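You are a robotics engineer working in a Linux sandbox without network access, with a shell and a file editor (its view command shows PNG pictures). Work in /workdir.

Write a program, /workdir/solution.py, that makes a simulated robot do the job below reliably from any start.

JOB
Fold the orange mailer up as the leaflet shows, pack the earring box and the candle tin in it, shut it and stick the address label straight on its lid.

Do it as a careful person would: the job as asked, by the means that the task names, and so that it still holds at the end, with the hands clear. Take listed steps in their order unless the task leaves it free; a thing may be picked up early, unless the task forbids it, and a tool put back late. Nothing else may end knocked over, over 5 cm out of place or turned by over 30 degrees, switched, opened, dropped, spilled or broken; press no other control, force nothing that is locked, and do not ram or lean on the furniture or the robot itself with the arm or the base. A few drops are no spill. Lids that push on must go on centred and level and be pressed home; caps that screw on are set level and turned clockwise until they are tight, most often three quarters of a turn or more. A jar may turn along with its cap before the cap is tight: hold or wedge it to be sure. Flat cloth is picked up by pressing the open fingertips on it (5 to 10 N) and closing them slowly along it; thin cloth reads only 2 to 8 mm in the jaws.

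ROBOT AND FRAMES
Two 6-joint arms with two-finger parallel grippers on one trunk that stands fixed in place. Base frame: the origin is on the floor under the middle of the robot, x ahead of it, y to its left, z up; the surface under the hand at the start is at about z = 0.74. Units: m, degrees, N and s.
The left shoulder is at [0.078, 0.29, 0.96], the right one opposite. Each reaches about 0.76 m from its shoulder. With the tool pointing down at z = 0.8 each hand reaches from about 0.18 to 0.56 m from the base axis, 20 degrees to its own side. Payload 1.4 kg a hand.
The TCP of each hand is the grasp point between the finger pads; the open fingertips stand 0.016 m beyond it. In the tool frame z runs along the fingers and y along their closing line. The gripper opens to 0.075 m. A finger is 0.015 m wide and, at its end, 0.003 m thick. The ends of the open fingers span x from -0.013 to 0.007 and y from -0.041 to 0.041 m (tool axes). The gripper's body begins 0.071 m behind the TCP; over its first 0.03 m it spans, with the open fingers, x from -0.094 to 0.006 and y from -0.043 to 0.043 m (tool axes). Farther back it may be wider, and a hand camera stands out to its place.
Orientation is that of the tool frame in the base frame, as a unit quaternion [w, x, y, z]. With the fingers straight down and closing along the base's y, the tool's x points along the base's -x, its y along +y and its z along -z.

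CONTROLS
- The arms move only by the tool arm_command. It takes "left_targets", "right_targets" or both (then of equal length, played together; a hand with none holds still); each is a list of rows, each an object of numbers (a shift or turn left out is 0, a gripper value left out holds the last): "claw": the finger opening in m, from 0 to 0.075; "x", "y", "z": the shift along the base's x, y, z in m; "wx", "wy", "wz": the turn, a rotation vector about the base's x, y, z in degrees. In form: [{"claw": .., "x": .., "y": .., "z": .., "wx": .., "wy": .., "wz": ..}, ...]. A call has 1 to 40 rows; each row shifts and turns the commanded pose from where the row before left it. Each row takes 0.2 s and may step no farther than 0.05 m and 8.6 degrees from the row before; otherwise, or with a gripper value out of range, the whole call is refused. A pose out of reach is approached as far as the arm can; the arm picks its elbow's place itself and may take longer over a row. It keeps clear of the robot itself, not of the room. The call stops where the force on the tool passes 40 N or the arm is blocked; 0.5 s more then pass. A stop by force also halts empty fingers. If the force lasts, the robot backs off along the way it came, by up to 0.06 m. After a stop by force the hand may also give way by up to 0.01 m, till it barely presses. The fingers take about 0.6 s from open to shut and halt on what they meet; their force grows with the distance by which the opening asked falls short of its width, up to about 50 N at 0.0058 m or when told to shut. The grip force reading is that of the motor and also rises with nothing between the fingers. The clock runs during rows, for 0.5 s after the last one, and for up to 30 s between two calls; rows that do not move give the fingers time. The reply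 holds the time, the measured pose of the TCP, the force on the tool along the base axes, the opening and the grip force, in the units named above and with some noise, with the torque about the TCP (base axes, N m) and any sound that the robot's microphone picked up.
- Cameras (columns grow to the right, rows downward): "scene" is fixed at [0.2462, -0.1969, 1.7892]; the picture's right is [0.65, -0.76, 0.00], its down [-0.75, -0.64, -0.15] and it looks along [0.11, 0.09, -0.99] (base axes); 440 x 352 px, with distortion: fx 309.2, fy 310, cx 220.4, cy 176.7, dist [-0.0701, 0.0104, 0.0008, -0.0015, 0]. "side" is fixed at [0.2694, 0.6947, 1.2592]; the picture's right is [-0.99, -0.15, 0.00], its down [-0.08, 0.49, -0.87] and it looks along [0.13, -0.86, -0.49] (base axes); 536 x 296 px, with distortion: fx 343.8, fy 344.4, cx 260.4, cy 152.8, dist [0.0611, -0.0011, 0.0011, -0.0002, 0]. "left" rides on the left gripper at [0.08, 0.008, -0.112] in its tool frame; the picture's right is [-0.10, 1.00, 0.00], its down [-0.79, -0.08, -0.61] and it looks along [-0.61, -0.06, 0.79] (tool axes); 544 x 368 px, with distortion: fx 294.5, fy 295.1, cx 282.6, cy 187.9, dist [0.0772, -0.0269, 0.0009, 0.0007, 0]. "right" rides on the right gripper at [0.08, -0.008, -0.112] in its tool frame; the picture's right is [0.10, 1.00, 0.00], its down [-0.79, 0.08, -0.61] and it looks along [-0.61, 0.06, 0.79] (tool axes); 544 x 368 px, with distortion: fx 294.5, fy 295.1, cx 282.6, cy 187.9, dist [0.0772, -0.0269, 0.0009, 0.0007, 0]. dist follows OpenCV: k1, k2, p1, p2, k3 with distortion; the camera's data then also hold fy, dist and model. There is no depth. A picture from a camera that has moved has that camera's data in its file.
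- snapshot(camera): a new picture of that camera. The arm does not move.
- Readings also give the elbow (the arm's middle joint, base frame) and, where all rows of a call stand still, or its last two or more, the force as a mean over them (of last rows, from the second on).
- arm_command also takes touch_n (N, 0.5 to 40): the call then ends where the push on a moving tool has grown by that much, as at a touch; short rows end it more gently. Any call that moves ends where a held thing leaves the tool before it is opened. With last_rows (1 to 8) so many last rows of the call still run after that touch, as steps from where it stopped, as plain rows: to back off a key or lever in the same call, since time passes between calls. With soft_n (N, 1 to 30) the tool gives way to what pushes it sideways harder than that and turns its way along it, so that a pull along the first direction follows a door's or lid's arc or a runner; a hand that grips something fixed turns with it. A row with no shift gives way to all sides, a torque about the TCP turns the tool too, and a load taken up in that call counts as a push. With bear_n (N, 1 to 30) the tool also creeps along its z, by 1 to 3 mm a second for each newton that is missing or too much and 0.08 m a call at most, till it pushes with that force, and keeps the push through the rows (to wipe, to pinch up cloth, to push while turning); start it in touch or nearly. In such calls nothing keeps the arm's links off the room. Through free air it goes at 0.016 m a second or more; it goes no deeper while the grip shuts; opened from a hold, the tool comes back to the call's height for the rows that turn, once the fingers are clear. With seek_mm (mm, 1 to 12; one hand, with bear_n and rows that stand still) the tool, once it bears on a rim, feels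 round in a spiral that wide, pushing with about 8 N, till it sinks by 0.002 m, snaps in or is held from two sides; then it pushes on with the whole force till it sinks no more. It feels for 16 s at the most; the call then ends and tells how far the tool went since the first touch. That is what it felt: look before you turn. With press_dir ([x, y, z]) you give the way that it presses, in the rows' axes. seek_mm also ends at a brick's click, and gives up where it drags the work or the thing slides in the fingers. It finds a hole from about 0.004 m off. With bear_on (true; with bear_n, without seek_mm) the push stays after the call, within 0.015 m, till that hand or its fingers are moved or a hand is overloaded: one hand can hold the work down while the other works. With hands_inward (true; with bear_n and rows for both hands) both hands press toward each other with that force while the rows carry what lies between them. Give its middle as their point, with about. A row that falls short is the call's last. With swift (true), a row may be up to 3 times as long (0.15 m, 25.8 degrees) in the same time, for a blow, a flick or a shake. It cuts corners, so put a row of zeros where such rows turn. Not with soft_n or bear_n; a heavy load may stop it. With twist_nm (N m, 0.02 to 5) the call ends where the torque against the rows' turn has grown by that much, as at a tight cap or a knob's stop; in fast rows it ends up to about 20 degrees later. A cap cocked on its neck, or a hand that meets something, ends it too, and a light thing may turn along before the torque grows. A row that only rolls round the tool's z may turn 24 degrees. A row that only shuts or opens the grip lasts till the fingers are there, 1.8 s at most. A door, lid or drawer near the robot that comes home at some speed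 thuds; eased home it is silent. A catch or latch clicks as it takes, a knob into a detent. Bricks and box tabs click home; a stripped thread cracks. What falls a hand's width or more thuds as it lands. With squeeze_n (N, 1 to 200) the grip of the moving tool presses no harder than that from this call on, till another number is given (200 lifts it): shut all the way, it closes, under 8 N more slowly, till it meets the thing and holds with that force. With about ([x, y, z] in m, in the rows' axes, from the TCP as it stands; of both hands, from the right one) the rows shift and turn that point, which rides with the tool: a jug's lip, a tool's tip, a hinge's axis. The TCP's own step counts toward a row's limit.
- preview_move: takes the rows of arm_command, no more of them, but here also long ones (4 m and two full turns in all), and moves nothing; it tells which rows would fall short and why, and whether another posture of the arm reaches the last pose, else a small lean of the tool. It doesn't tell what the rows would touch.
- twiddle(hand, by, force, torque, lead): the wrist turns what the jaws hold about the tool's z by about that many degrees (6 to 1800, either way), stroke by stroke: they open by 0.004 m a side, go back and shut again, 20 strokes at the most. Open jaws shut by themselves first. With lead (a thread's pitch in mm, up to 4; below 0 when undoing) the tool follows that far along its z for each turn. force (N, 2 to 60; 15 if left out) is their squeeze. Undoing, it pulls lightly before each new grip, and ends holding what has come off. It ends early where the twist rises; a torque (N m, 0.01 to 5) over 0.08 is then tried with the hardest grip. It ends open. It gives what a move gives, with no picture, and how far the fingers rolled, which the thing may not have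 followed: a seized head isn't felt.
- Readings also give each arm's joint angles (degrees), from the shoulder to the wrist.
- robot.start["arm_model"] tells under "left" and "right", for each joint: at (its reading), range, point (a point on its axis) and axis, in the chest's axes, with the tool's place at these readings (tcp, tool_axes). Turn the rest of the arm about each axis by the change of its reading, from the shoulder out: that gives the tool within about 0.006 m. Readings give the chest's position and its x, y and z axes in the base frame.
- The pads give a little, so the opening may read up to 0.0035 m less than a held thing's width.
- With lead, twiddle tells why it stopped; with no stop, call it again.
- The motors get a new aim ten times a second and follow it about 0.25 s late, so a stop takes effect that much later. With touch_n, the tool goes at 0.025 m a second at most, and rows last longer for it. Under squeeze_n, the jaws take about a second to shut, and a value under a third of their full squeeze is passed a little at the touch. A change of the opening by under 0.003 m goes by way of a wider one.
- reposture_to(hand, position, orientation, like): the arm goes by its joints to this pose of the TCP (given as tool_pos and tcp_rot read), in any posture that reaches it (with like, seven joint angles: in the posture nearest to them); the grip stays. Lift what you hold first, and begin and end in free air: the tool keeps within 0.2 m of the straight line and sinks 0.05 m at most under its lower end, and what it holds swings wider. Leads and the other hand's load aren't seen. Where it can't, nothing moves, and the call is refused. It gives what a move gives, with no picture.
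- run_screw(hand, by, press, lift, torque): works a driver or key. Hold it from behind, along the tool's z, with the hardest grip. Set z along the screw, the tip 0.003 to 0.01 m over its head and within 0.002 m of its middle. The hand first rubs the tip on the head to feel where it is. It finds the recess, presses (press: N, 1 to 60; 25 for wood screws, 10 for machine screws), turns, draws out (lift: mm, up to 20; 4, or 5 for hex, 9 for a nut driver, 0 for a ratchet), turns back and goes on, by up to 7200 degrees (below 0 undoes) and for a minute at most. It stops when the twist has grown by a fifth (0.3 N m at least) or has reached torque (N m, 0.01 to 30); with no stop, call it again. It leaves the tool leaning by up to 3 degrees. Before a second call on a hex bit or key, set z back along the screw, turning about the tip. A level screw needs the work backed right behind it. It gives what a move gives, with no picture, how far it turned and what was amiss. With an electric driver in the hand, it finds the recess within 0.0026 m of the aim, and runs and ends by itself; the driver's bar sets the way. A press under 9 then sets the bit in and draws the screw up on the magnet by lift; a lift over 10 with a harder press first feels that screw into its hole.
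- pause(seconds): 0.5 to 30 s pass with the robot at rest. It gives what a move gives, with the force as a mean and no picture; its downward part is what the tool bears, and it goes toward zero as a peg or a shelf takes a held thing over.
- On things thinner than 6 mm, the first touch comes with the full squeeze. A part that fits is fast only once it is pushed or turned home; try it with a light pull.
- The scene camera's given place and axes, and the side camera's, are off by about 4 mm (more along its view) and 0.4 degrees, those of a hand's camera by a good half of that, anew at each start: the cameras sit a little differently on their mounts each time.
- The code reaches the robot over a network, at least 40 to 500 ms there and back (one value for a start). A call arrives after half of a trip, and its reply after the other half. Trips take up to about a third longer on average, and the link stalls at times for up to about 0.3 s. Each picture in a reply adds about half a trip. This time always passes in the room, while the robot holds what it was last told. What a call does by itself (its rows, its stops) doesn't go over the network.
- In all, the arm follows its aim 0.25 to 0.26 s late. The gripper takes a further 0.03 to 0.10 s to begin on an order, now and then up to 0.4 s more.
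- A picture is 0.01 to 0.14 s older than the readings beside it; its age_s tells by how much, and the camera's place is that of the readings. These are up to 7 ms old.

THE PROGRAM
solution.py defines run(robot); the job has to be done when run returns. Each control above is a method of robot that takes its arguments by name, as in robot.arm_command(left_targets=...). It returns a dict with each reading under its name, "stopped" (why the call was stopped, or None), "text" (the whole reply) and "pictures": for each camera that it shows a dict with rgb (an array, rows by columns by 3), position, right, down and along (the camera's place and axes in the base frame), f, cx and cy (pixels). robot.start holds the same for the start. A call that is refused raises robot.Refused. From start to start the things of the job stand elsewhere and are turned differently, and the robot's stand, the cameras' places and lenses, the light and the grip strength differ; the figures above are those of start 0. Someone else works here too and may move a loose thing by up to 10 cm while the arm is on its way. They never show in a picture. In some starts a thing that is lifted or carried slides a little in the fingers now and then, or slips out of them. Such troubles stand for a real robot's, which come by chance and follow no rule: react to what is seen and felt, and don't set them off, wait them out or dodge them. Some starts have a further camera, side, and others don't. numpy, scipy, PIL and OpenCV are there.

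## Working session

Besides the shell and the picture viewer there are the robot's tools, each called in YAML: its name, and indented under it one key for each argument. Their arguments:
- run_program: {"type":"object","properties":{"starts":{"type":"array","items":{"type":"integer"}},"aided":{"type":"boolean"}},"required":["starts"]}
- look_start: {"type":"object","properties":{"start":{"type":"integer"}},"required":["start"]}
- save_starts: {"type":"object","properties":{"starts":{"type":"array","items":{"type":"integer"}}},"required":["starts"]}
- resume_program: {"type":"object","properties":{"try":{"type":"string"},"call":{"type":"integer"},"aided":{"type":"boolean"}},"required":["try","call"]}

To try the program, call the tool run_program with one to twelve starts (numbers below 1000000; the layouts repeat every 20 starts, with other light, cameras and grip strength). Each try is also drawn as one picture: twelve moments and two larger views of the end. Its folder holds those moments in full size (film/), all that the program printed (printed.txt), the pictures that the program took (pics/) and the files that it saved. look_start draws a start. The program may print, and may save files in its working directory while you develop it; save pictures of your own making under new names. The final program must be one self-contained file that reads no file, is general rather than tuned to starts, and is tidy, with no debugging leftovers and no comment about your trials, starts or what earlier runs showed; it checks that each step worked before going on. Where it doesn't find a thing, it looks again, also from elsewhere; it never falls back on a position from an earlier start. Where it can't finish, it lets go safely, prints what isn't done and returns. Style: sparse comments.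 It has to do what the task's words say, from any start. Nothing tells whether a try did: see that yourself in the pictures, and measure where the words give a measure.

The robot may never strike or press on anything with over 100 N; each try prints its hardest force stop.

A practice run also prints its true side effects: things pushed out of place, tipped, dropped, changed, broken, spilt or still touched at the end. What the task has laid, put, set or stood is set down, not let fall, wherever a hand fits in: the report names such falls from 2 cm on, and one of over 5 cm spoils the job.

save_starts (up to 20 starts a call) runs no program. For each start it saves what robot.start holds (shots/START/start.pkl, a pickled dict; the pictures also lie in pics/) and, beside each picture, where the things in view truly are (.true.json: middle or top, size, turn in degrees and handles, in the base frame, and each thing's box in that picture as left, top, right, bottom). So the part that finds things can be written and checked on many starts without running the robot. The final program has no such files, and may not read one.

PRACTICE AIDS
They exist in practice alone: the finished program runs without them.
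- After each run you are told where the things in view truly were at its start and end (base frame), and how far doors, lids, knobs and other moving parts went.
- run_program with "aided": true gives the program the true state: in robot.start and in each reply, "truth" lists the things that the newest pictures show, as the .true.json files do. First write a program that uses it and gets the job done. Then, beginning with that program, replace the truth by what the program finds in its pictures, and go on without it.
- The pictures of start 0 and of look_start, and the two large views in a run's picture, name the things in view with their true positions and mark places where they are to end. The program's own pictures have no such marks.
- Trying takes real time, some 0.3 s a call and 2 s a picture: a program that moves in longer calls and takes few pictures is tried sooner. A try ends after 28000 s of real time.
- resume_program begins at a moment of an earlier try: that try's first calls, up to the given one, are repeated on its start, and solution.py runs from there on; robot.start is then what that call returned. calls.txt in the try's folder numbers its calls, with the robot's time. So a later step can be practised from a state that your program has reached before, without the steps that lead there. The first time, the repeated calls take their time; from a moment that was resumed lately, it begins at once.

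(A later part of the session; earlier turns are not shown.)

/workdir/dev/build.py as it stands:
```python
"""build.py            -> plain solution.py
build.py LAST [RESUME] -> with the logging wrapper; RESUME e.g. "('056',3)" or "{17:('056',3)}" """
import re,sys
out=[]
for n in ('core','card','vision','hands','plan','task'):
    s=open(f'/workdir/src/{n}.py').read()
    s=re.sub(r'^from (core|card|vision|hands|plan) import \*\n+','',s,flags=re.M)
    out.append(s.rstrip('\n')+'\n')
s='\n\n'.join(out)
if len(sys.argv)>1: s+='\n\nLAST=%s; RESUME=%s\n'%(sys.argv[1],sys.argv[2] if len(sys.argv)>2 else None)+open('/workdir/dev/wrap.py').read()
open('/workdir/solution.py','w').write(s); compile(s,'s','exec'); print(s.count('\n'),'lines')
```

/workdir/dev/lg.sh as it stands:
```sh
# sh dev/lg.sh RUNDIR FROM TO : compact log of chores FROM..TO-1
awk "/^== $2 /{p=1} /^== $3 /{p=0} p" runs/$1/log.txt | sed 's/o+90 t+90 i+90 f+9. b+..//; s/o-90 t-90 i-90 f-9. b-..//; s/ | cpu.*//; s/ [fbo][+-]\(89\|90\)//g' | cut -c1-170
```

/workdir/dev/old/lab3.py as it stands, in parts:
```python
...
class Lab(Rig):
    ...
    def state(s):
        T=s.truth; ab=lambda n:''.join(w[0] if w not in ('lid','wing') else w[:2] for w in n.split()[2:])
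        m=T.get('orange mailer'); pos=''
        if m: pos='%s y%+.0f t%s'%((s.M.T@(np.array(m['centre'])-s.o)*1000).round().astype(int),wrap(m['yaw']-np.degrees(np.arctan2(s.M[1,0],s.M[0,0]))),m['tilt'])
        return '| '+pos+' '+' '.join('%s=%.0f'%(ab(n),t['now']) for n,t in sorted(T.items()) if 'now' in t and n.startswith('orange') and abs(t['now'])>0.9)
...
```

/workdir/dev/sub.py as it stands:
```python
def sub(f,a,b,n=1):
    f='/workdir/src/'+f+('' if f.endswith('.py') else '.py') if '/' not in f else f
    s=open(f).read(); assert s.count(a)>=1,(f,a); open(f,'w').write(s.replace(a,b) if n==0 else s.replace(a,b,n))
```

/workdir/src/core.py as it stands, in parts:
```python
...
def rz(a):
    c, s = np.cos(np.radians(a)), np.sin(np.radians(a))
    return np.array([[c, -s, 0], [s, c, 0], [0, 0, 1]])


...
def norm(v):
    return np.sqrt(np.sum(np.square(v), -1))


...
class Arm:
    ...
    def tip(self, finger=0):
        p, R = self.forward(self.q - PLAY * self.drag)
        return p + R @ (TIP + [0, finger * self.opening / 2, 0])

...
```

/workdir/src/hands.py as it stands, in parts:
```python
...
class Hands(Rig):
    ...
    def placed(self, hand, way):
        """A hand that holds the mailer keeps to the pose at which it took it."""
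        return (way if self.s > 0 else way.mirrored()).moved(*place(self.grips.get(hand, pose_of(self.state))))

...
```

```bash
cd /workdir; cat src/plan.py
```

```text
from hands import *

# ---------------------------------------------------------------- making room for a step

AMPLE, ENOUGH = 30, 14
POSES = np.array(list(product(range(300, 541, 20), range(-220, 221, 20), range(-40, 41, 10))), float)
DETOURS = np.array(list(product(range(-120, 121, 15), range(-120, 121, 15), [0])), float)
PINS = [(x, y, 3) for x, y in [(0, 235), (0, 150), (0, 60)] + symmetric([(60, -85), (170, 0), (85, 0), (60, 80), (85, 165)])]
WALL_TOP = Way((77.5, -8, 60), tilt(0, 10, 40), 2)
WORKPLACE = np.array([(400, 0, 150), (400, 110, 110), (400, -110, 110), (520, 70, 75), (520, -70, 75)])
LINKS = 11
SLIM = np.r_[np.tile([0, 4, 8, 8, 8, 8, 8, 14, 14, 14, 14], 2), [9] * 12, [3] * 8, 16, 4, 4, 2, [-3] * 8]


class Planner(Hands):
    """Rehearses a step without moving, finds where the mailer has to stand for it, and takes it there."""

    def rehearse(self, s, *stages, state=None):
        """The moments of these stages in the mailer's frame (waypoints, edges, panels), and the state they leave."""
        kept = self.state, self.s, self.grips
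        self.state, self.s, self.grips, moments = posed(state or self.state, (0, 0, 0)), s, {}, []
        for stage in stages:
            self.tape, ways = [{'card': shape(self.state)}], {}
            stage()
            for entry in self.tape:
                if 'card' in entry:
                    panels = stack(panel_boxes(entry['card']))
                    moments.append(({}, rim_of(entry['card'])[0][::5], panels))
                else:
                    ways = {**ways, **entry}
                    moments.append((ways, None, panels))
        outcome, self.tape = posed(self.state, pose_of(kept[0])), None
        self.state, self.s, self.grips = kept
        return moments, outcome

    def margins(self, moment, R, t):
        """How far the moment stays from each limit with the mailer in this place."""
        ways, rim, panels = moment
        if not ways:
            points = rim @ R.T + t
            yield min(self.room.gaps(points).min(), points[:, 0].min() - 140, t[0] - self.room.front - 20)
        postures = []
        for hand, way in ways.items():
            arm = self.arms[hand]
            q, room = arm.inverse(R @ way.p + t, R @ way.R, False)
            yield 2 * room
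            pushed = q + arm.give(q, R @ way.force) if way.force.any() else q
            if pushed is not q:
                yield 2 * min((pushed - LIMITS[:, 0]).min(), (LIMITS[:, 1] - pushed).min())
            if way.force[2] < -2:
                yield 2 * ((R @ way.tip + t)[0] - self.room.front)
            centres, radii = arm.body(q, way.claw)
            links = centres[-LINKS:], radii[-LINKS:]
            yield min(self.room.gaps(centres, radii).min(), gap((centres, radii), TRUNK_BOXES), (links[0][:, 2] - links[1]).min()) + 6
            yield gap(((links[0] - t) @ R, links[1]), panels) + 16
            # the robot guards itself by its commanded postures
            postures.append([spheres(joints, arm.sg, way.claw) for joints in (q, pushed)[:1 + (pushed is not q)]])
            yield min(gap(body, TRUNK_BOXES) for body in postures[-1]) - 4
        for pair in product(*postures) if len(ways) == 2 else ():
            yield apart(*[(centres, radii - SLIM) for centres, radii in pair]) + 5

    def leeway(self, moments, pose, floor=-np.inf):
        """The least margin of all moments; the search ends once it is down to the floor."""
        R, t, least = *place(pose), AMPLE
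        for k, moment in enumerate(moments):
            for margin in self.margins(moment, R, t):
                least = min(least, margin)
                if least <= floor:
                    moments.insert(0, moments.pop(k))
                    return least
        return least

    def best_pose(self, moments, yaw):
        here, poses = pose_of(self.state), POSES + [0, 0, yaw]
        costs = (0.015 * norm(poses[:, :2] - here[:2]) + 0.03 * np.abs(wrap(poses[:, 2] - here[2]))
                 + 0.05 * norm(POSES[:, :2] - (400, 20)) + 0.12 * np.abs(POSES[:, 2]))
        best = -60, here
        for k in np.argsort(costs):
            if AMPLE - costs[k] > best[0]:
                score = self.leeway(moments, poses[k], best[0] + costs[k]) - costs[k]
                best = (score, poses[k]) if score > best[0] + 1e-6 else best
        return best

    def arrange(self, stages, plans):
        """Picks one of the plans (side, usual yaw) and clears the way for the stages."""
        tapes = [self.rehearse(s, *stages)[0] for s, _ in plans]
        choice, target = None, None
        for stroke in range(7):
            here = pose_of(self.state)
            now = [self.leeway(moments, here) for moments in tapes]
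            if max(now) >= ENOUGH or stroke == 6 or max(now) > 2 and self.state['lid'] > 40:
                break
            if choice is None:
                found = [self.best_pose(moments, yaw) for moments, (_, yaw) in zip(tapes, plans)]
                choice = np.argmax([score for score, _ in found])
                target = found[choice][1]
            if max(now) >= 0.7 * self.leeway(tapes[choice], target) - 1 - stroke:
                break
            path = self.glide(target)
            self.make_room([(tapes[choice], target)] + [(self.rehearse(1, self.expect)[0], pose) for pose in path])
            self.shove(path)
        if max(now) < -4:
            raise Trouble('the mailer cannot be brought within reach')
        self.make_room([(tapes[np.argmax(now)], here)])
        self.s = plans[np.argmax(now)][0]

    def glide(self, target):
        """A smooth chain of poses to the target that keeps the mailer off the things around it."""
        here, rim = pose_of(self.state), rim_of(shape(posed(self.state, (0, 0, 0))))[0][::7]
        change = np.r_[target[:2] - here[:2], wrap(target[2] - here[2])]
        count = int(max(norm(change[:2]) / 25, abs(change[2]) / 8)) + 1
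        costs, paths = np.zeros(1), here[None, None]
        for k in range(1, count + 1):
            poses = here + change * k / count + (DETOURS if k < count else np.zeros((1, 3)))
            points = rim @ rz(poses[0, 2]).T + poses[:, None] * [1, 1, 0]
            gaps = np.min([self.room.gaps(points.reshape(-1, 3)).reshape(len(poses), -1).min(1),
                           points[..., 0].min(1) - 130, poses[:, 0] - self.room.front - 30], 0)
            total = costs[:, None] + norm(paths[:, -1, None, :2] - poses[:, :2]) ** 2 + 30 * np.maximum(25 - gaps, 0) ** 2
            costs, paths = total.min(0), np.concatenate([paths[total.argmin(0)], poses[:, None]], 1)
        return paths[0]

    # ------------------------------------------------ moving the mailer

    def front_ways(self, end, pitch):
        """The hold on the front wall near one of its ends, and the open hand over it, clear of side wall and tuck flap."""
        z, slant = 32 if self.packed else 19, np.tan(np.radians(pitch))
        hold = Way((end * min(44, 64 - (66 - z) * slant), -52, z), tilt(90 * end, pitch), 0, speed=60)
        overhung = self.state['flap'] > 30
        return hold, hold.but(tip=(hold.tip[0] + 25 * end * slant, -52, 80), R=rx(14 * overhung) @ hold.R, claw=46 - 12 * overhung)

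    def take_front(self, end=-1, pitch=24):
        """The other hand pinches the front wall. Returns its waypoint."""
        (hold, over), hand = self.front_ways(end, pitch), self.roles()[1]
        slope = np.tan(np.radians(90 - self.state['front'])) * (self.state['front'] < 80)
        self.go(other=over.by(y=-36 * slope))
        self.confirm()
        self.do(other=[over.but(tip=hold.tip + (0, -33 * slope, 14), speed=80), over.but(tip=hold.tip + (0, -30 * slope, 0))], settle=True)
        self.grips[hand] = pose_of(self.state)
        if self.state['flap'] > 30:
            self.do(other=[hold.but(claw=28)], hold=1)
        self.do(other=[hold], hold=3)
        self.pinched(hand, 'front wall')
        self.expect(front=89)
        return hold, over

    def leave_front(self, hold, over):
        self.do(other=[hold, hold.by(y=-5, claw=over.claw - 8)], hold=2)
        self.do(other=[over.but(tip=hold.tip + (0, -6, 14), claw=over.claw - 8), over.by(y=-8, z=5, claw=over.claw - 8, speed=120)])
        self.grips = {}
        self.expect(front=88 if max(self.state['top+'], self.state['top-']) > 60 else 68)

    def take_flat(self, right, left):
        """Both hands press a closed fingertip on the blank or on the side walls."""
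        self.go(right.by(z=50), left.by(z=50))
        self.confirm()
        self.do([right.by(z=12)], [left.by(z=12)])
        self.confirm()
        self.do(*[[pin.but(speed=30), pin.but(force=(0, 0, -5), speed=40)] for pin in (right, left)])

    def handles(self, pose):
        """The ways to get hold of the mailer: side, merit and the stage that does it."""
        if self.state['lid'] > 15 and self.locked:
            tops = [WALL_TOP.but(R=lean(az, 32, y)) for az in (-40, 0, 40) for y in (-30, -5)]
            return [(1, 0, partial(self.take_flat, right, left.mirrored())) for right in tops for left in tops]
        if not self.state['on_back']:
            return [(s, 0, partial(self.take_front, end, pitch)) for s in (1, -1) for end in (-1, 1) for pitch in (8, 24, 36)]

        def pin(hand, spot):
            reach = (place(pose)[0] @ spot + place(pose)[1] - SHOULDER * [1, SIDE[hand], 1])[:2]
            return Way(spot, tilt(heading(reach) - 90 - pose[2], np.clip(0.17 * (norm(reach) - 360), 10, 40)), 2)

        pins = [spot for spot in PINS if self.state['back'] < 12 or spot[1] > 140]
        return [(1, min(norm(np.subtract(a, b)), 260) / 20, partial(self.take_flat, pin('right', a), pin('left', b)))
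                for a in pins for b in pins if norm(np.subtract(a, b)) > (160 if len(pins) > 5 else 100)]

    def shove(self, path):
        """Moves the mailer as far along the path as one hold allows."""
        best = 1, -np.inf, None
        for s, merit, take in self.handles(path[len(path) // 2]):
            moments = self.rehearse(s, take)[0]
            holding = [m for m in moments if m[0]][-1:]
            least, count = self.leeway([m for m in moments if m[0]], path[0], 2), 1
            floor = min(least - 1, 16) if len(holding[0][0]) > 1 else 2
            while least > 2 and count < len(path) and (margin := self.leeway(holding, path[count], 2)) > floor:
                least, count = min(least, margin), count + 1
            if (count, merit + least) > best[:2] and count > 1:
                best = count, merit + least, (s, take, holding[0][0])
        if not best[2]:
            raise Trouble('the mailer cannot be got hold of')
        self.s, take, ways = best[2]
        if len(ways) < 2:
            self.park(self.roles()[0])
        hold, path = take(), path[:best[0]]
        paths = {hand: [way.moved(*place(pose)).but(speed=70) for pose in path] for hand, way in ways.items()}
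        for hand, row in paths.items():
            for a, b in zip(row, row[1:]):
                b.force = ways[hand].force - 0.5 * ways[hand].force[2] * (b.tip - a.tip) / max(norm(b.tip - a.tip), 5)
        self.play_ways({hand: row[1:] for hand, row in paths.items()})
        self.state = posed(self.state, path[-1])
        if hold:
            self.grips = {self.roles()[1]: path[-1]}
            self.leave_front(*hold)
        else:
            self.play_ways({hand: [row[-1].but(speed=40), row[-1].by(z=50, speed=150)] for hand, row in paths.items()})
        self.inspect()

    # ------------------------------------------------ moving the goods

    def swept(self, uses):
        """Places (x, y, radius) that the card and the hands pass low over the table."""
        places = []
        for moments, pose in uses:
            R, t = place(pose)
            for ways, rim, _ in moments:
                bodies = [self.arms[h].body(self.arms[h].inverse(R @ w.p + t, R @ w.R, False)[0], w.claw) for h, w in ways.items()]
                for centres, radii in bodies or [(rim @ R.T + t, np.zeros(len(rim)))]:
                    places.append(np.c_[centres[:, :2], radii][centres[:, 2] - radii < 35])
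        return np.vstack(places)

    def make_room(self, uses):
        """Sets aside those goods that lie where the mailer or the hands will pass."""
        places = np.vstack([self.swept(uses), WORKPLACE[:len(WORKPLACE) * (self.state['back'] < 5)]])
        for name in GOODS:
            if name in self.things and (norm(places[:, :2] - self.things[name][:2]) - places[:, 2]).min() < 48:
                self.set_aside(name, places)

    def ease(self, hand, way, name):
        """The margin of a grip on one of the goods and of the approach to it."""
        arm, clear, least = self.arms[hand], self.clearance(name), AMPLE
        for w in (way, way.by(z=38), way.back(80)):
            q, room = arm.inverse(w.p, w.R, False)
            least = min(least, 2 * room, clear(arm.body(q, w.claw)) + 6 if room > 1 else -99)
        return least

    def grips_on(self, name, pitches, lengthwise=False):
        """The grips on one of the goods, the easiest first: margin, hand, waypoint and the width between the fingers."""
        x, y, yaw = self.things[name]
        across = [(yaw - 90, 40), (yaw + 90, 40)] + [(yaw, 56), (yaw + 180, 56)] * lengthwise
        options = []
        for hand, pitch, (az, width) in product(HANDS, pitches, product(range(-180, 180, 15), [47]) if name == TIN else across):
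            way = Way((x, y, 4), tilt(az, pitch), min(width + 25, 75))
            twist = abs(wrap(az + 90 - heading(way.tip - SHOULDER * [1, SIDE[hand], 1])))
            effort = 0.04 * twist + 0.1 * abs(pitch - 20) + 6 * (hand == 'right') + 4 * (width > 50)
            options.append((self.ease(hand, way, name) - effort, hand, way, width))
        return sorted(options, key=lambda option: -option[0])

    def pick(self, name, hand, way, width):
        """Takes hold of one of the goods, after a last look from just above it."""
        arm, known = self.arms[hand], self.things[name]
        self.fly({hand: way.back(80)})
        self.wait(0.5)
        found = find(self.view(hand), name, norm(GRID[..., :2] - known[:2]) < 25)
        spin = wrap(2 * (found[0][2] - known[2])) / 2 if found and name == BOX else 0
        if not found or found[1] < 0.8 or norm(found[0][:2] - known[:2]) > 20 or abs(spin) > 15:
            raise Moved(f'the {name} is not where it was')
        way = way.but(tip=(*found[0][:2], 4), R=rz(spin) @ way.R)
        self.play_ways({hand: [way.back(28, speed=120)]}, settle=True)
        self.play_ways({hand: [way.but(speed=45)]})
        self.play_ways({hand: [way.but(claw=0)]}, hold=5, squeeze_n=20)
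        if abs(arm.opening + 1 - width) > 5:
            raise Trouble(f'the {name} is not between the fingers')
        arm.load = dict(ahead=8, radius=30, width=arm.opening)
        del self.things[name]
        self.play_ways({hand: [way.by(z=38, claw=0, speed=100)]})

    def put(self, name, hand, way):
        """Sets down what the hand carries at this waypoint."""
        arm = self.arms[hand]
        self.play_ways({hand: [way.by(z=20, claw=0, speed=120)]}, settle=True)
        if arm.dropped():
            raise Trouble(f'the {name} has slipped out')
        self.play_ways({hand: [way.but(claw=0, force=(0, 0, -2), speed=35)]})
        way, arm.load = way.but(claw=arm.opening + 9), None
        self.play_ways({hand: [way]}, hold=3)
        self.play_ways({hand: [way.by(z=25, speed=80), way.back(40, speed=120).by(z=55)]}, squeeze_n=200)

    def spot_for(self, name, hand, way, width, places):
        """A waypoint at which the hand can leave one of the goods clear of these places and easy to take again."""
        taken = np.vstack([places, WORKPLACE, self.swept([(self.rehearse(1, self.expect)[0], pose_of(self.state))])]
                          + [(*self.things[n][:2], 45) for n in GOODS if n != name and n in self.things])
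        cells = GRID[::6, ::6][cv2.erode(self.room.bare.astype(np.uint8), disc(15))[::6, ::6] > 0]
        cells = cells[(cells[:, 0] > self.room.front + 45) & (norm(cells[:, :2] - SHOULDER[:2] * [1, SIDE[hand]]) < 620)]
        gaps = (norm(cells[:, None, :2] - taken[:, :2]) - taken[:, 2]).min(1)
        for cell in cells[np.argsort(norm(cells - [430, 400, 0]) - 6 * np.minimum(gaps, 85) + 1e4 * (gaps < 52))[:(gaps >= 52).sum()]]:
            az = heading(cell - SHOULDER * [1, SIDE[hand], 1]) - 90
            lengthwise = 45 * (width > 50)
            there = way.but(tip=cell + [0, 0, 4], R=rz(az + lengthwise - heading(way.R[:, 1]) + 180) @ way.R)
            if min(self.ease(hand, w, name) for w in (there, there.but(R=tilt(az - lengthwise, 25)))) > 12:
                return there, np.r_[cell[:2], az - lengthwise + 90]
        return None

    def set_aside(self, name, places):
        for _ in range(4):
            try:
                for margin, hand, way, width in self.grips_on(name, (10, 22, 34, 46), True)[:8]:
                    if margin > -15 and (spot := self.spot_for(name, hand, way, width, places)):
                        break
                else:
                    return
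                self.pick(name, hand, way, width)
                self.fly({hand: spot[0].by(z=38, claw=0)}, 12)
                self.put(name, hand, spot[0])
                self.things[name] = spot[1]
                return
            except Trouble as trouble:
                self.recover(trouble)
                self.seek(name)
        raise Trouble(f'the {name} could not be set aside')
```

```bash
cd /workdir; cat > /tmp/e.py <<'EOF'
import sys; sys.path.insert(0,'dev')
from sub import sub
sub('task',"""            if self.tape is None and norm(self.arms[hand].tip(-self.s) - self.placed(hand, way).tip) > 28:
""","""            lag = (self.arms[hand].tip(-self.s) - self.placed(hand, way).tip) @ rz(self.state['yaw'])
            if self.tape is None and lag[1] + lag[2] > 36:
""")
EOF
python /tmp/e.py; OMP_NUM_THREADS=1 python dev/mock.py 6 4; python dev/build.py 19 "('074',15)"
```

```text
6 front 207 pps30 30 30 s25 s24 s22 23 30 30 27 p27 ps30 30 s30 s19 19 29  | t 859 calls 363 pics 118 cpu 19 bad 0
4 front 327 ppss30 30 30 s24 24 28 26 30 30 30 p30 p21 29 25 s19 19 29  | t 812 calls 333 pics 107 cpu 15 bad 0
2319 lines
```

resume_program:
  try: "074_start26"
  call: 514
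  aided: true

```text
start 26: the program ran to its end; ended at 1210 s after 104 calls; force stops 0; side effects: order label is still touched; picture: runs/078_start26/film.png
truly, at the start (base frame, m): orange mailer middle [0.348, 0.02, 0.741], turned -101.0 degrees; earring box middle [0.346, 0.303, 0.748], turned 72.0 degrees; orange mailer inside top [0.351, 0.02, 0.743], turned -101.0 degrees; candle tin middle [0.46, 0.278, 0.748], turned 61.0 degrees; address label middle [0.534, -0.235, 0.815], turned -52.0 degrees; orange mailer right front ear middle [0.251, -0.066, 0.741], turned to -0.0 degrees (shut 90.0, open 0.0); orange mailer left inner wall middle [0.38, 0.194, 0.741], turned to -0.0 degrees (shut 90.0, open 0.0); orange mailer left wall top middle [0.374, 0.163, 0.741], turned to -0.0 degrees (shut 90.0, open 0.0); orange mailer right outer wall middle [0.327, -0.09, 0.741], turned to -0.0 degrees (shut 90.0, open 0.0); orange mailer front wall middle [0.269, 0.035, 0.741], turned to 0.0 degrees (shut 90.0, open 0.0); orange mailer left outer wall middle [0.368, 0.131, 0.741], turned to -0.0 degrees (shut 90.0, open 0.0); orange mailer left front ear middle [0.289, 0.135, 0.741], turned to -0.0 degrees (shut 90.0, open 0.0); orange mailer right wall top middle [0.321, -0.122, 0.741], turned to -0.0 degrees (shut 90.0, open 0.0); orange mailer right inner wall middle [0.315, -0.153, 0.741], turned to -0.0 degrees (shut 90.0, open 0.0); orange mailer right back ear middle [0.406, -0.095, 0.741], turned to 0.0 degrees (shut 90.0, open 0.0); orange mailer left back ear middle [0.444, 0.106, 0.741], turned to 0.0 degrees (shut 90.0, open 0.0)
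truly, at the end (base frame, m): orange mailer middle [0.401, 0.016, 0.741], turned -60.0 degrees; earring box middle [0.413, -0.013, 0.751], turned 29.0 degrees; address label middle [0.489, -0.272, 0.896], turned -51.0 degrees; label feeder middle [0.57, -0.207, 0.777], turned -52.0 degrees; orange mailer left wall top middle [0.361, 0.086, 0.799], turned to 93.1 degrees (shut 90.0, open 0.0); orange mailer left outer wall middle [0.359, 0.089, 0.771], turned to 89.5 degrees (shut 90.0, open 0.0); orange mailer left lid wing middle [0.366, 0.079, 0.776], turned to 92.2 degrees (shut 90.0, open 0.0); orange mailer right wall top middle [0.44, -0.053, 0.799], turned to 92.5 degrees (shut 90.0, open 0.0); orange mailer lid middle [0.401, 0.017, 0.797], turned to 91.3 degrees (shut 90.0, open 0.0); orange mailer front wall middle [0.356, -0.009, 0.77], turned to 88.9 degrees (shut 90.0, open 0.0); orange mailer right inner wall middle [0.439, -0.05, 0.771], turned to 86.8 degrees (shut 90.0, open 0.0); orange mailer right lid wing middle [0.435, -0.042, 0.777], turned to 102.4 degrees (shut 90.0, open 0.0); orange mailer right back ear middle [0.465, -0.039, 0.769], turned to 89.5 degrees (shut 90.0, open 0.0); orange mailer back wall middle [0.445, 0.042, 0.771], turned to 91.3 degrees (shut 90.0, open 0.0); chimney middle [0.359, 0.555, 0.76], turned -90.0 degrees; roof bat middle [0.417, 0.575, 0.775], turned -90.0 degrees
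truly, parts that move: orange mailer right front ear turns from 90 (shut) to 0 (open) degrees: -0 at the start, -0 to 90 on the way, 89.4 at the end; orange mailer left inner wall turns from 90 (shut) to 0 (open) degrees: -0 at the start, -0 to 86.2 on the way, 86.2 at the end; orange mailer left wall top turns from 90 (shut) to 0 (open) degrees: -0 at the start, -0 to 93.7 on the way, 93.1 at the end; orange mailer right outer wall turns from 90 (shut) to 0 (open) degrees: -0 at the start, -0 to 90.4 on the way, 89.5 at the end; orange mailer front wall turns from 90 (shut) to 0 (open) degrees: 0 at the start, 0 to 90 on the way, 88.9 at the end; orange mailer left outer wall turns from 90 (shut) to 0 (open) degrees: -0 at the start, -0 to 89.5 on the way, 89.5 at the end; orange mailer left front ear turns from 90 (shut) to 0 (open) degrees: -0 at the start, -0 to 89.4 on the way, 89.4 at the end; orange mailer right wall top turns from 90 (shut) to 0 (open) degrees: -0 at the start, -0 to 93.2 on the way, 92.5 at the end
gap left 6.25 7.5 [-326.   -5.  189.]
near [-0.  0. -0. -1.] 0.8522956
left [-2.  4. -2.  0.] 0.03686433
a call was refused: it found no way there; nothing moved
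a call was refused: it found no way there; nothing moved
a call was refused: it found no way there; nothing moved
a call was refused: it found no way there; nothing moved
a call was refused: it found no way there; nothing moved
a call was refused: it found no way there; nothing moved
gave up at the address label
```

```bash
cd /workdir; sh dev/lg.sh 078_start26 15 19 | cut -c1-220 | tail -90; tail -22 runs/078_start26/calls.txt | cut -c1-400
```

```text
== 15 shutting the lid call 514 t 1007 cpu 1
  SHOVE 514 (432 41 -89) (400 20 -60)
  LOOK 517 (431 35 -89)  F89 B84 T69  w+105  w-93 | true (-4 3 -0) F90 B84 T70 t+93 i+86 t-94 i-86 w-92
    520 l(-44 -52 32) e(-0 -1 -2) F(-2 -0 1) o33.9 | (2 2 0) 
    521 l(-44 -52 32) e(-0 0 1) F(-1 -2 1) o28.3 | (2 2 0) 
    522 l(-44 -52 32) e(-0 0 1) F(-0 -2 0) o2.4 | (2 2 0) 
    523 l(7 -99 32) e(2 1 1) F(1 3 -1) o2.4 | (25 -29 29) L-1
    524 l(-44 -57 32) e(2 -1 1) F(2 2 -0) o26.4 | (6 0 0) 
    525 l(-55 -60 85) e(0 -0 -1) F(-1 0 -2) o26.4 | (6 0 0) 
  LOOK 531 l r (400 17 -61)  F90 B84 T70  w+102  w-93 | true (3 1 1) F90 T70 t+93 i+86 w+102 t-94 i-86 w-92
  AT 531 (400 17 -61) s -1 leeway 16
  LOOK 534 r (401 17 -60)  F92 B84 T70  w+102  w-92 | true (3 1 0) F90 B85 T70 t+93 i+86 w+102 w-92
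    537 r(78 -8 70) e(0 0 1) F(1 1 -1) o1.8 | (3 1 0) 
    538 r(78 -8 60) e(1 -1 1) F(2 2 13) o1.3 | (3 1 0) b+91 t+93
  LOOK 541 r (400 17 -60)  F93 B85 T71  w+102  w-93 | true (3 1 0) F90 B85 T70 b+91 t+93 i+86 w+102 w-92
    544 l(-0 80 174) e(0 0 -2) F(1 1 2) o36.0 | (3 1 0) T80
    545 l(-0 77 145) e(-1 -3 6) F(-1 -1 10) o36.3 | (3 1 0) L3 T116
    546 l(0 59 143) e(-1 -10 3)r(-2 -1 -1) F(1 0 8) o26.6 | (3 1 0) L14
    547 l(-0 42 138) e(-0 -0 5) F(-0 0 10) o26.8 | (3 1 0) L16
    548 l(0 26 129) e(-0 7 9) F(-1 -1 8) o27.0 | (3 1 0) L23
    549 l(-0 11 117) e(-1 2 8) F(-0 -1 7) o26.9 | (3 1 0) L42
    550 l(-0 0 106) e(-0 -3 2) F(-0 -4 6) o27.0 | (3 1 0) L59
    551 l(0 -6 97) e(0 -5 -1) F(0 -2 5) o26.9 | (3 1 0) L70
    552 l(-0 -11 88) e(0 -4 -2) F(-1 -3 5) o26.9 | (3 1 0) L78
    553 l(0 -12 86) e(-3 4 -1) F(0 1 2) o50.2 | (3 1 -1) F87 T95 t-94
  LOOK 555 r (401 18 -60)  F89 B87 L75 T97  w+90  w-90 | true (3 0 -1) F87 L76 T95 t+93 i+86 w+102 t-94 w-92
    556 r(103 -9 95) e(-5 -3 0) F(-1 -0 -1) o1.9 | (3 0 -1) 
    557 l(-0 -17 59) e(-7 5 1)r(1 1 0) F(-3 -1 12) o55.5 | (1 -0 0) L96 T83 i-86
    559 l(0 -25 120) e(-3 0 -3) F(-1 -0 -2) o56.2 | (1 -0 0) 
  LOOK 565 l r (399 18 -61)  F90 B87 L97 T80  w+90  w-90 | true (2 1 1) F86 L94 T85 t+93 i+86 w+102 t-94 i-86 w-92
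== 16 pressing the lid home call 565 t 1100 cpu 10
  AT 565 (399 18 -61) s 1 leeway 16
  LOOK 568 (400 14 -61)  F90 B87 L97 T80  w+90  w-90 | true (-2 2 1) F86 L94 T85 t+93 i+86 w+102 t-94 i-86 w-92
    571 r(42 -74 44) e(1 1 2) F(-1 1 1) o1.9 l(-22 -15 84) e(-0 0 -1) F(-0 0 0) o1.5 | (2 1 1) 
    572 l(-22 -15 60) e(-4 -2 -1) F(-2 -0 20) o1.3 | (2 1 1) B87
    573 r(42 -56 44) e(-0 -6 -2) F(-1 -3 1) o1.9 | (2 1 1) 
    574 r(42 -54 44) e(1 -4 -0) F(-1 -7 2) o1.7 l(-22 -19 60) e(-4 -6 -1) F(-2 5 14) o1.3 | (2 1 1) L91 T88 i+87
    575 r(42 -91 66) e(1 -1 -1) F(-1 3 -2) o1.7 l(-22 -19 60) e(-4 -3 -1) F(-1 1 12) o1.3 | (2 1 1) B91
    577 l(-22 -19 105) e(-3 -0 -1) F(0 -0 -0) o1.1 | (3 1 1) 
  LOOK 583 l r (399 17 -60)  F89 B92 L91 T85  w+90  w-90 | true (2 1 0) F89 B91 L91 T88 t+92 i+87 w+102 t-93 i-86 w-92
== 17 the address label call 586 t 1168 cpu 11
  AT 586 (399 17 -60) s 1 leeway 29
  SEEK 596 address label (533 -233 -52) (534 -235 75 -52 0)
    600 r(291 -57 79) e(1 1 1) F(-0 -2 0) o22.4 | (2 1 0) 
    604 r(286 -34 77) e(-1 -1 -1) F(-1 -1 1) o22.4 | (2 1 0) 
    605 r(286 -32 82) e(-1 -3 -3) F(-1 -0 -1) o13.5 | (2 1 0) 
    606 r(286 -32 83) e(0 3 4) F(0 0 -1) o0.4 | (2 1 0) 
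    607 r(292 -80 137) e(0 -0 3) F(1 1 -2) o0.4 | (2 1 0) 
  ! 609 None left hand out of reach, approached as far as the arm can: row 6 (row 6: the arm would meet the robot's body; short by 0.013 m and 6.0 degrees)
  TROUBLE 609 a call was refused: it found no way there; nothing moved
  TROUBLE 610 a call was refused: it found no way there; nothing moved
  TROUBLE 611 a call was refused: it found no way there; nothing moved
GAVE UP the address label
591 1175.0 s arm_command
592 1176.2 s pause
593 1176.6 s snapshot
594 1178.3 s arm_command
595 1179.6 s pause
596 1179.9 s snapshot
597 1185.6 s arm_command
598 1187.0 s arm_command
599 1188.6 s arm_command
600 1190.2 s arm_command
601 1190.5 s snapshot
602 1192.4 s arm_command
603 1194.0 s arm_command
604 1195.6 s arm_command
605 1197.0 s arm_command
606 1198.8 s arm_command
607 1202.4 s arm_command
608 1202.8 s snapshot
609 1205.0 s arm_command
610 1206.9 s arm_command
611 1208.6 s arm_command
612 1210.2 s arm_command
```

```bash
cd /workdir; sed -n '/^class Rig/,$p' src/core.py
```

```text
class Rig:
    def __init__(self, robot):
        self.robot = robot
        self.arms = {h: Arm(h, robot.start) for h in HANDS}
        self.text = ''

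    def call(self, control, **arguments):
        try:
            reply = getattr(self.robot, control)(**arguments)
        except self.robot.Refused as refusal:
            for arm in self.arms.values():
                arm.lost |= arm.name + '_targets' in arguments
            raise Trouble(f'a call was refused: {refusal}') from None
        if 'left_tool_pos' in reply:
            for arm in self.arms.values():
                arm.read(reply)
        self.text += reply['text']
        return reply

    def move(self, paths, hold=0, contact=TIP, **options):
        """Plays the hands' waypoints leg by leg together. Returns why it stopped early, or None."""
        arms = [self.arms[h] for h in paths]
        for a in arms:
            a.contact = contact
        state = {a.name: (*a.forward(a.aim), a.push) for a in arms}
        plan = {a.name: [] for a in arms}
        for leg in range(max(map(len, paths.values()))):
            ways = {a.name: paths[a.name][min(leg, len(paths[a.name]) - 1)] for a in arms}
            n = max(a.steps(state[a.name], ways[a.name]) for a in arms)
            for a in arms:
                (p, R, force), w = state[a.name], ways[a.name]
                spin = unturn(w.R @ R.T)
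                for t in np.arange(1, n + 1) / n:
                    plan[a.name].append((p + t * (w.p - p), turn(t * spin) @ R, force + t * (w.force - force), w.claw))
                state[a.name] = w.p, w.R, w.force
        return self.play({h: rows + rows[-1:] * hold for h, rows in plan.items()}, **options)

    def play(self, plan, **options):
        count, done, shortfalls = len(next(iter(plan.values()))), 0, 0
        while done < count:
            part = {h: rows[done:done + 40] for h, rows in plan.items()}
            for a in self.arms.values():
                # a stop takes the push off an idle hand too
                if a.reset and a.name not in plan and a.push.any():
                    part[a.name] = [(*a.forward(a.aim), a.push, a.claw)] * min(40, count - done)
            reply = self.call('arm_command', **options,
                              **{h + '_targets': [self.arms[h].row(*s) for s in rows] for h, rows in part.items()})
            stop, short = reply['stopped'], re.search(r'out of reach.*?row (\d+).*?short by ([\d.]+) m and ([\d.]+)', reply['text'])
            if not stop and 'out of reach' not in reply['text']:
                done += 40
                continue
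            for a in self.arms.values():
                if a.name in plan:
                    a.resync()
                    a.lost |= not stop
                elif stop:
                    a.sent, a.reset = a.seen, True
            if stop:
                row = re.search(r'row (\d+)', stop)
                if 'left the tool' not in stop or not row or any(a.dropped() for a in self.arms.values()):
                    return stop
                done += max(int(row[1]) - 1, 1)
                continue
            # a row that falls only a little short is passed over
            shortfalls += 1
            if not short or float(short[2]) > 0.03 or float(short[3]) > 10 or shortfalls > 6:
                return 'out of reach'
            done += int(short[1])
            for name in plan:
                self.anchor(self.arms[name])
        return None

    def anchor(self, arm):
        """After a row out of reach the commanded pose is unknown; this sets it to the present one."""
        p, R = arm.seen
        self.call('reposture_to', hand=arm.name, position=((p + TABLE) / 1000).tolist(),
                  orientation=np.roll(Rotation.from_matrix(R).as_quat(), 1).tolist())
        arm.resync()
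        arm.sent, arm.lost = (p, R), False

    def travel(self, goals, clear, margin=20):
        """Takes the hands through free air to these waypoints, together where they can, else in the given order."""
        arms = [self.arms[h] for h in goals]
        ends = []
        for a in arms:
            if a.lost:
                self.anchor(a)
            q, room = a.inverse(goals[a.name].p, goals[a.name].R)
            if room < 0:
                raise Trouble(f'the {a.name} hand cannot reach {goals[a.name].tip.round()}')
            ends.append(q)
            a.bias *= 1 - min(0.7, np.abs(q - a.aim).max() / 60)
        idle = [a.body() for a in self.arms.values() if a not in arms]

        def room(q):
            moving = [a.laden(joints, max(a.opening, goals[a.name].claw)) for a, joints in zip(arms, q.reshape(-1, 6))]
            return min([clear(body) for body in moving] + [apart(*moving, *idle) - 12])

        path = route(np.concatenate([a.aim for a in arms]), np.concatenate(ends), room, margin)
        if path is None and len(arms) > 1:
            for h in goals:
                self.travel({h: goals[h]}, clear, margin)
            return
        if path is None and margin > 8:
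            return self.travel(goals, clear, margin / 2)
        if path is None:
            raise Trouble(f'no free way for the {arms[0].name} hand')
        fine = np.vstack([path[:1]] + [np.linspace(a, b, 12)[1:] for a, b in zip(path, path[1:])]).reshape(-1, len(arms), 6)
        cost = np.full(len(fine) - 1, 1e-6)
        for k, a in enumerate(arms):
            poses = [chain(q, a.sg)[:2] for q in fine[:, k]]
            cost = np.maximum(cost, [max(norm(p1 - p0) / 42, norm(unturn(R1 @ R0.T)) / 7.5)
                                     for (p0, R0), (p1, R1) in zip(poses, poses[1:])])
        clock = np.r_[0, np.cumsum(cost)]
        ticks = np.linspace(0, clock[-1], int(clock[-1]) + 2)[1:]
        plan = {}
        for k, a in enumerate(arms):
            joints = np.array([np.interp(ticks, clock, column) for column in fine[:, k].T]).T
            plan[a.name] = [(*a.forward(q), np.zeros(3), goals[a.name].claw) for q in joints]
        stop = self.play(plan)
        if stop:
            raise Trouble(f'a move through free air was stopped: {stop}')

    def settle(self, *hands, within=1.2):
        """Takes out what friction has left, for hands in free air."""
        for _ in range(2):
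            rows = {}
            for a in map(self.arms.get, hands):
                p, R = a.forward(a.aim)
                if norm(p + R @ TIP - a.tip()) < within:
                    continue
                miss = a.aim - a.q + PLAY * a.drag
                way = np.where(np.abs(a.drag) > 0.99, a.drag, np.sign(miss))
                a.bias = np.clip(a.bias - np.where(way == a.drag, miss, 0), -1.5, 1.5)
                # a joint that has overshot goes back and comes again from the same side
                a.drag = np.where(miss * way < -0.08, -1.3 * way, way)
                rows[a.name + '_targets'] = [a.row(p, R, a.push, a.claw) for _ in range(2)]
                a.drag = way
                rows[a.name + '_targets'] += [a.row(p, R, a.push, a.claw) for _ in range(2)]
            if not rows:
                return
            self.call('arm_command', **rows)
```

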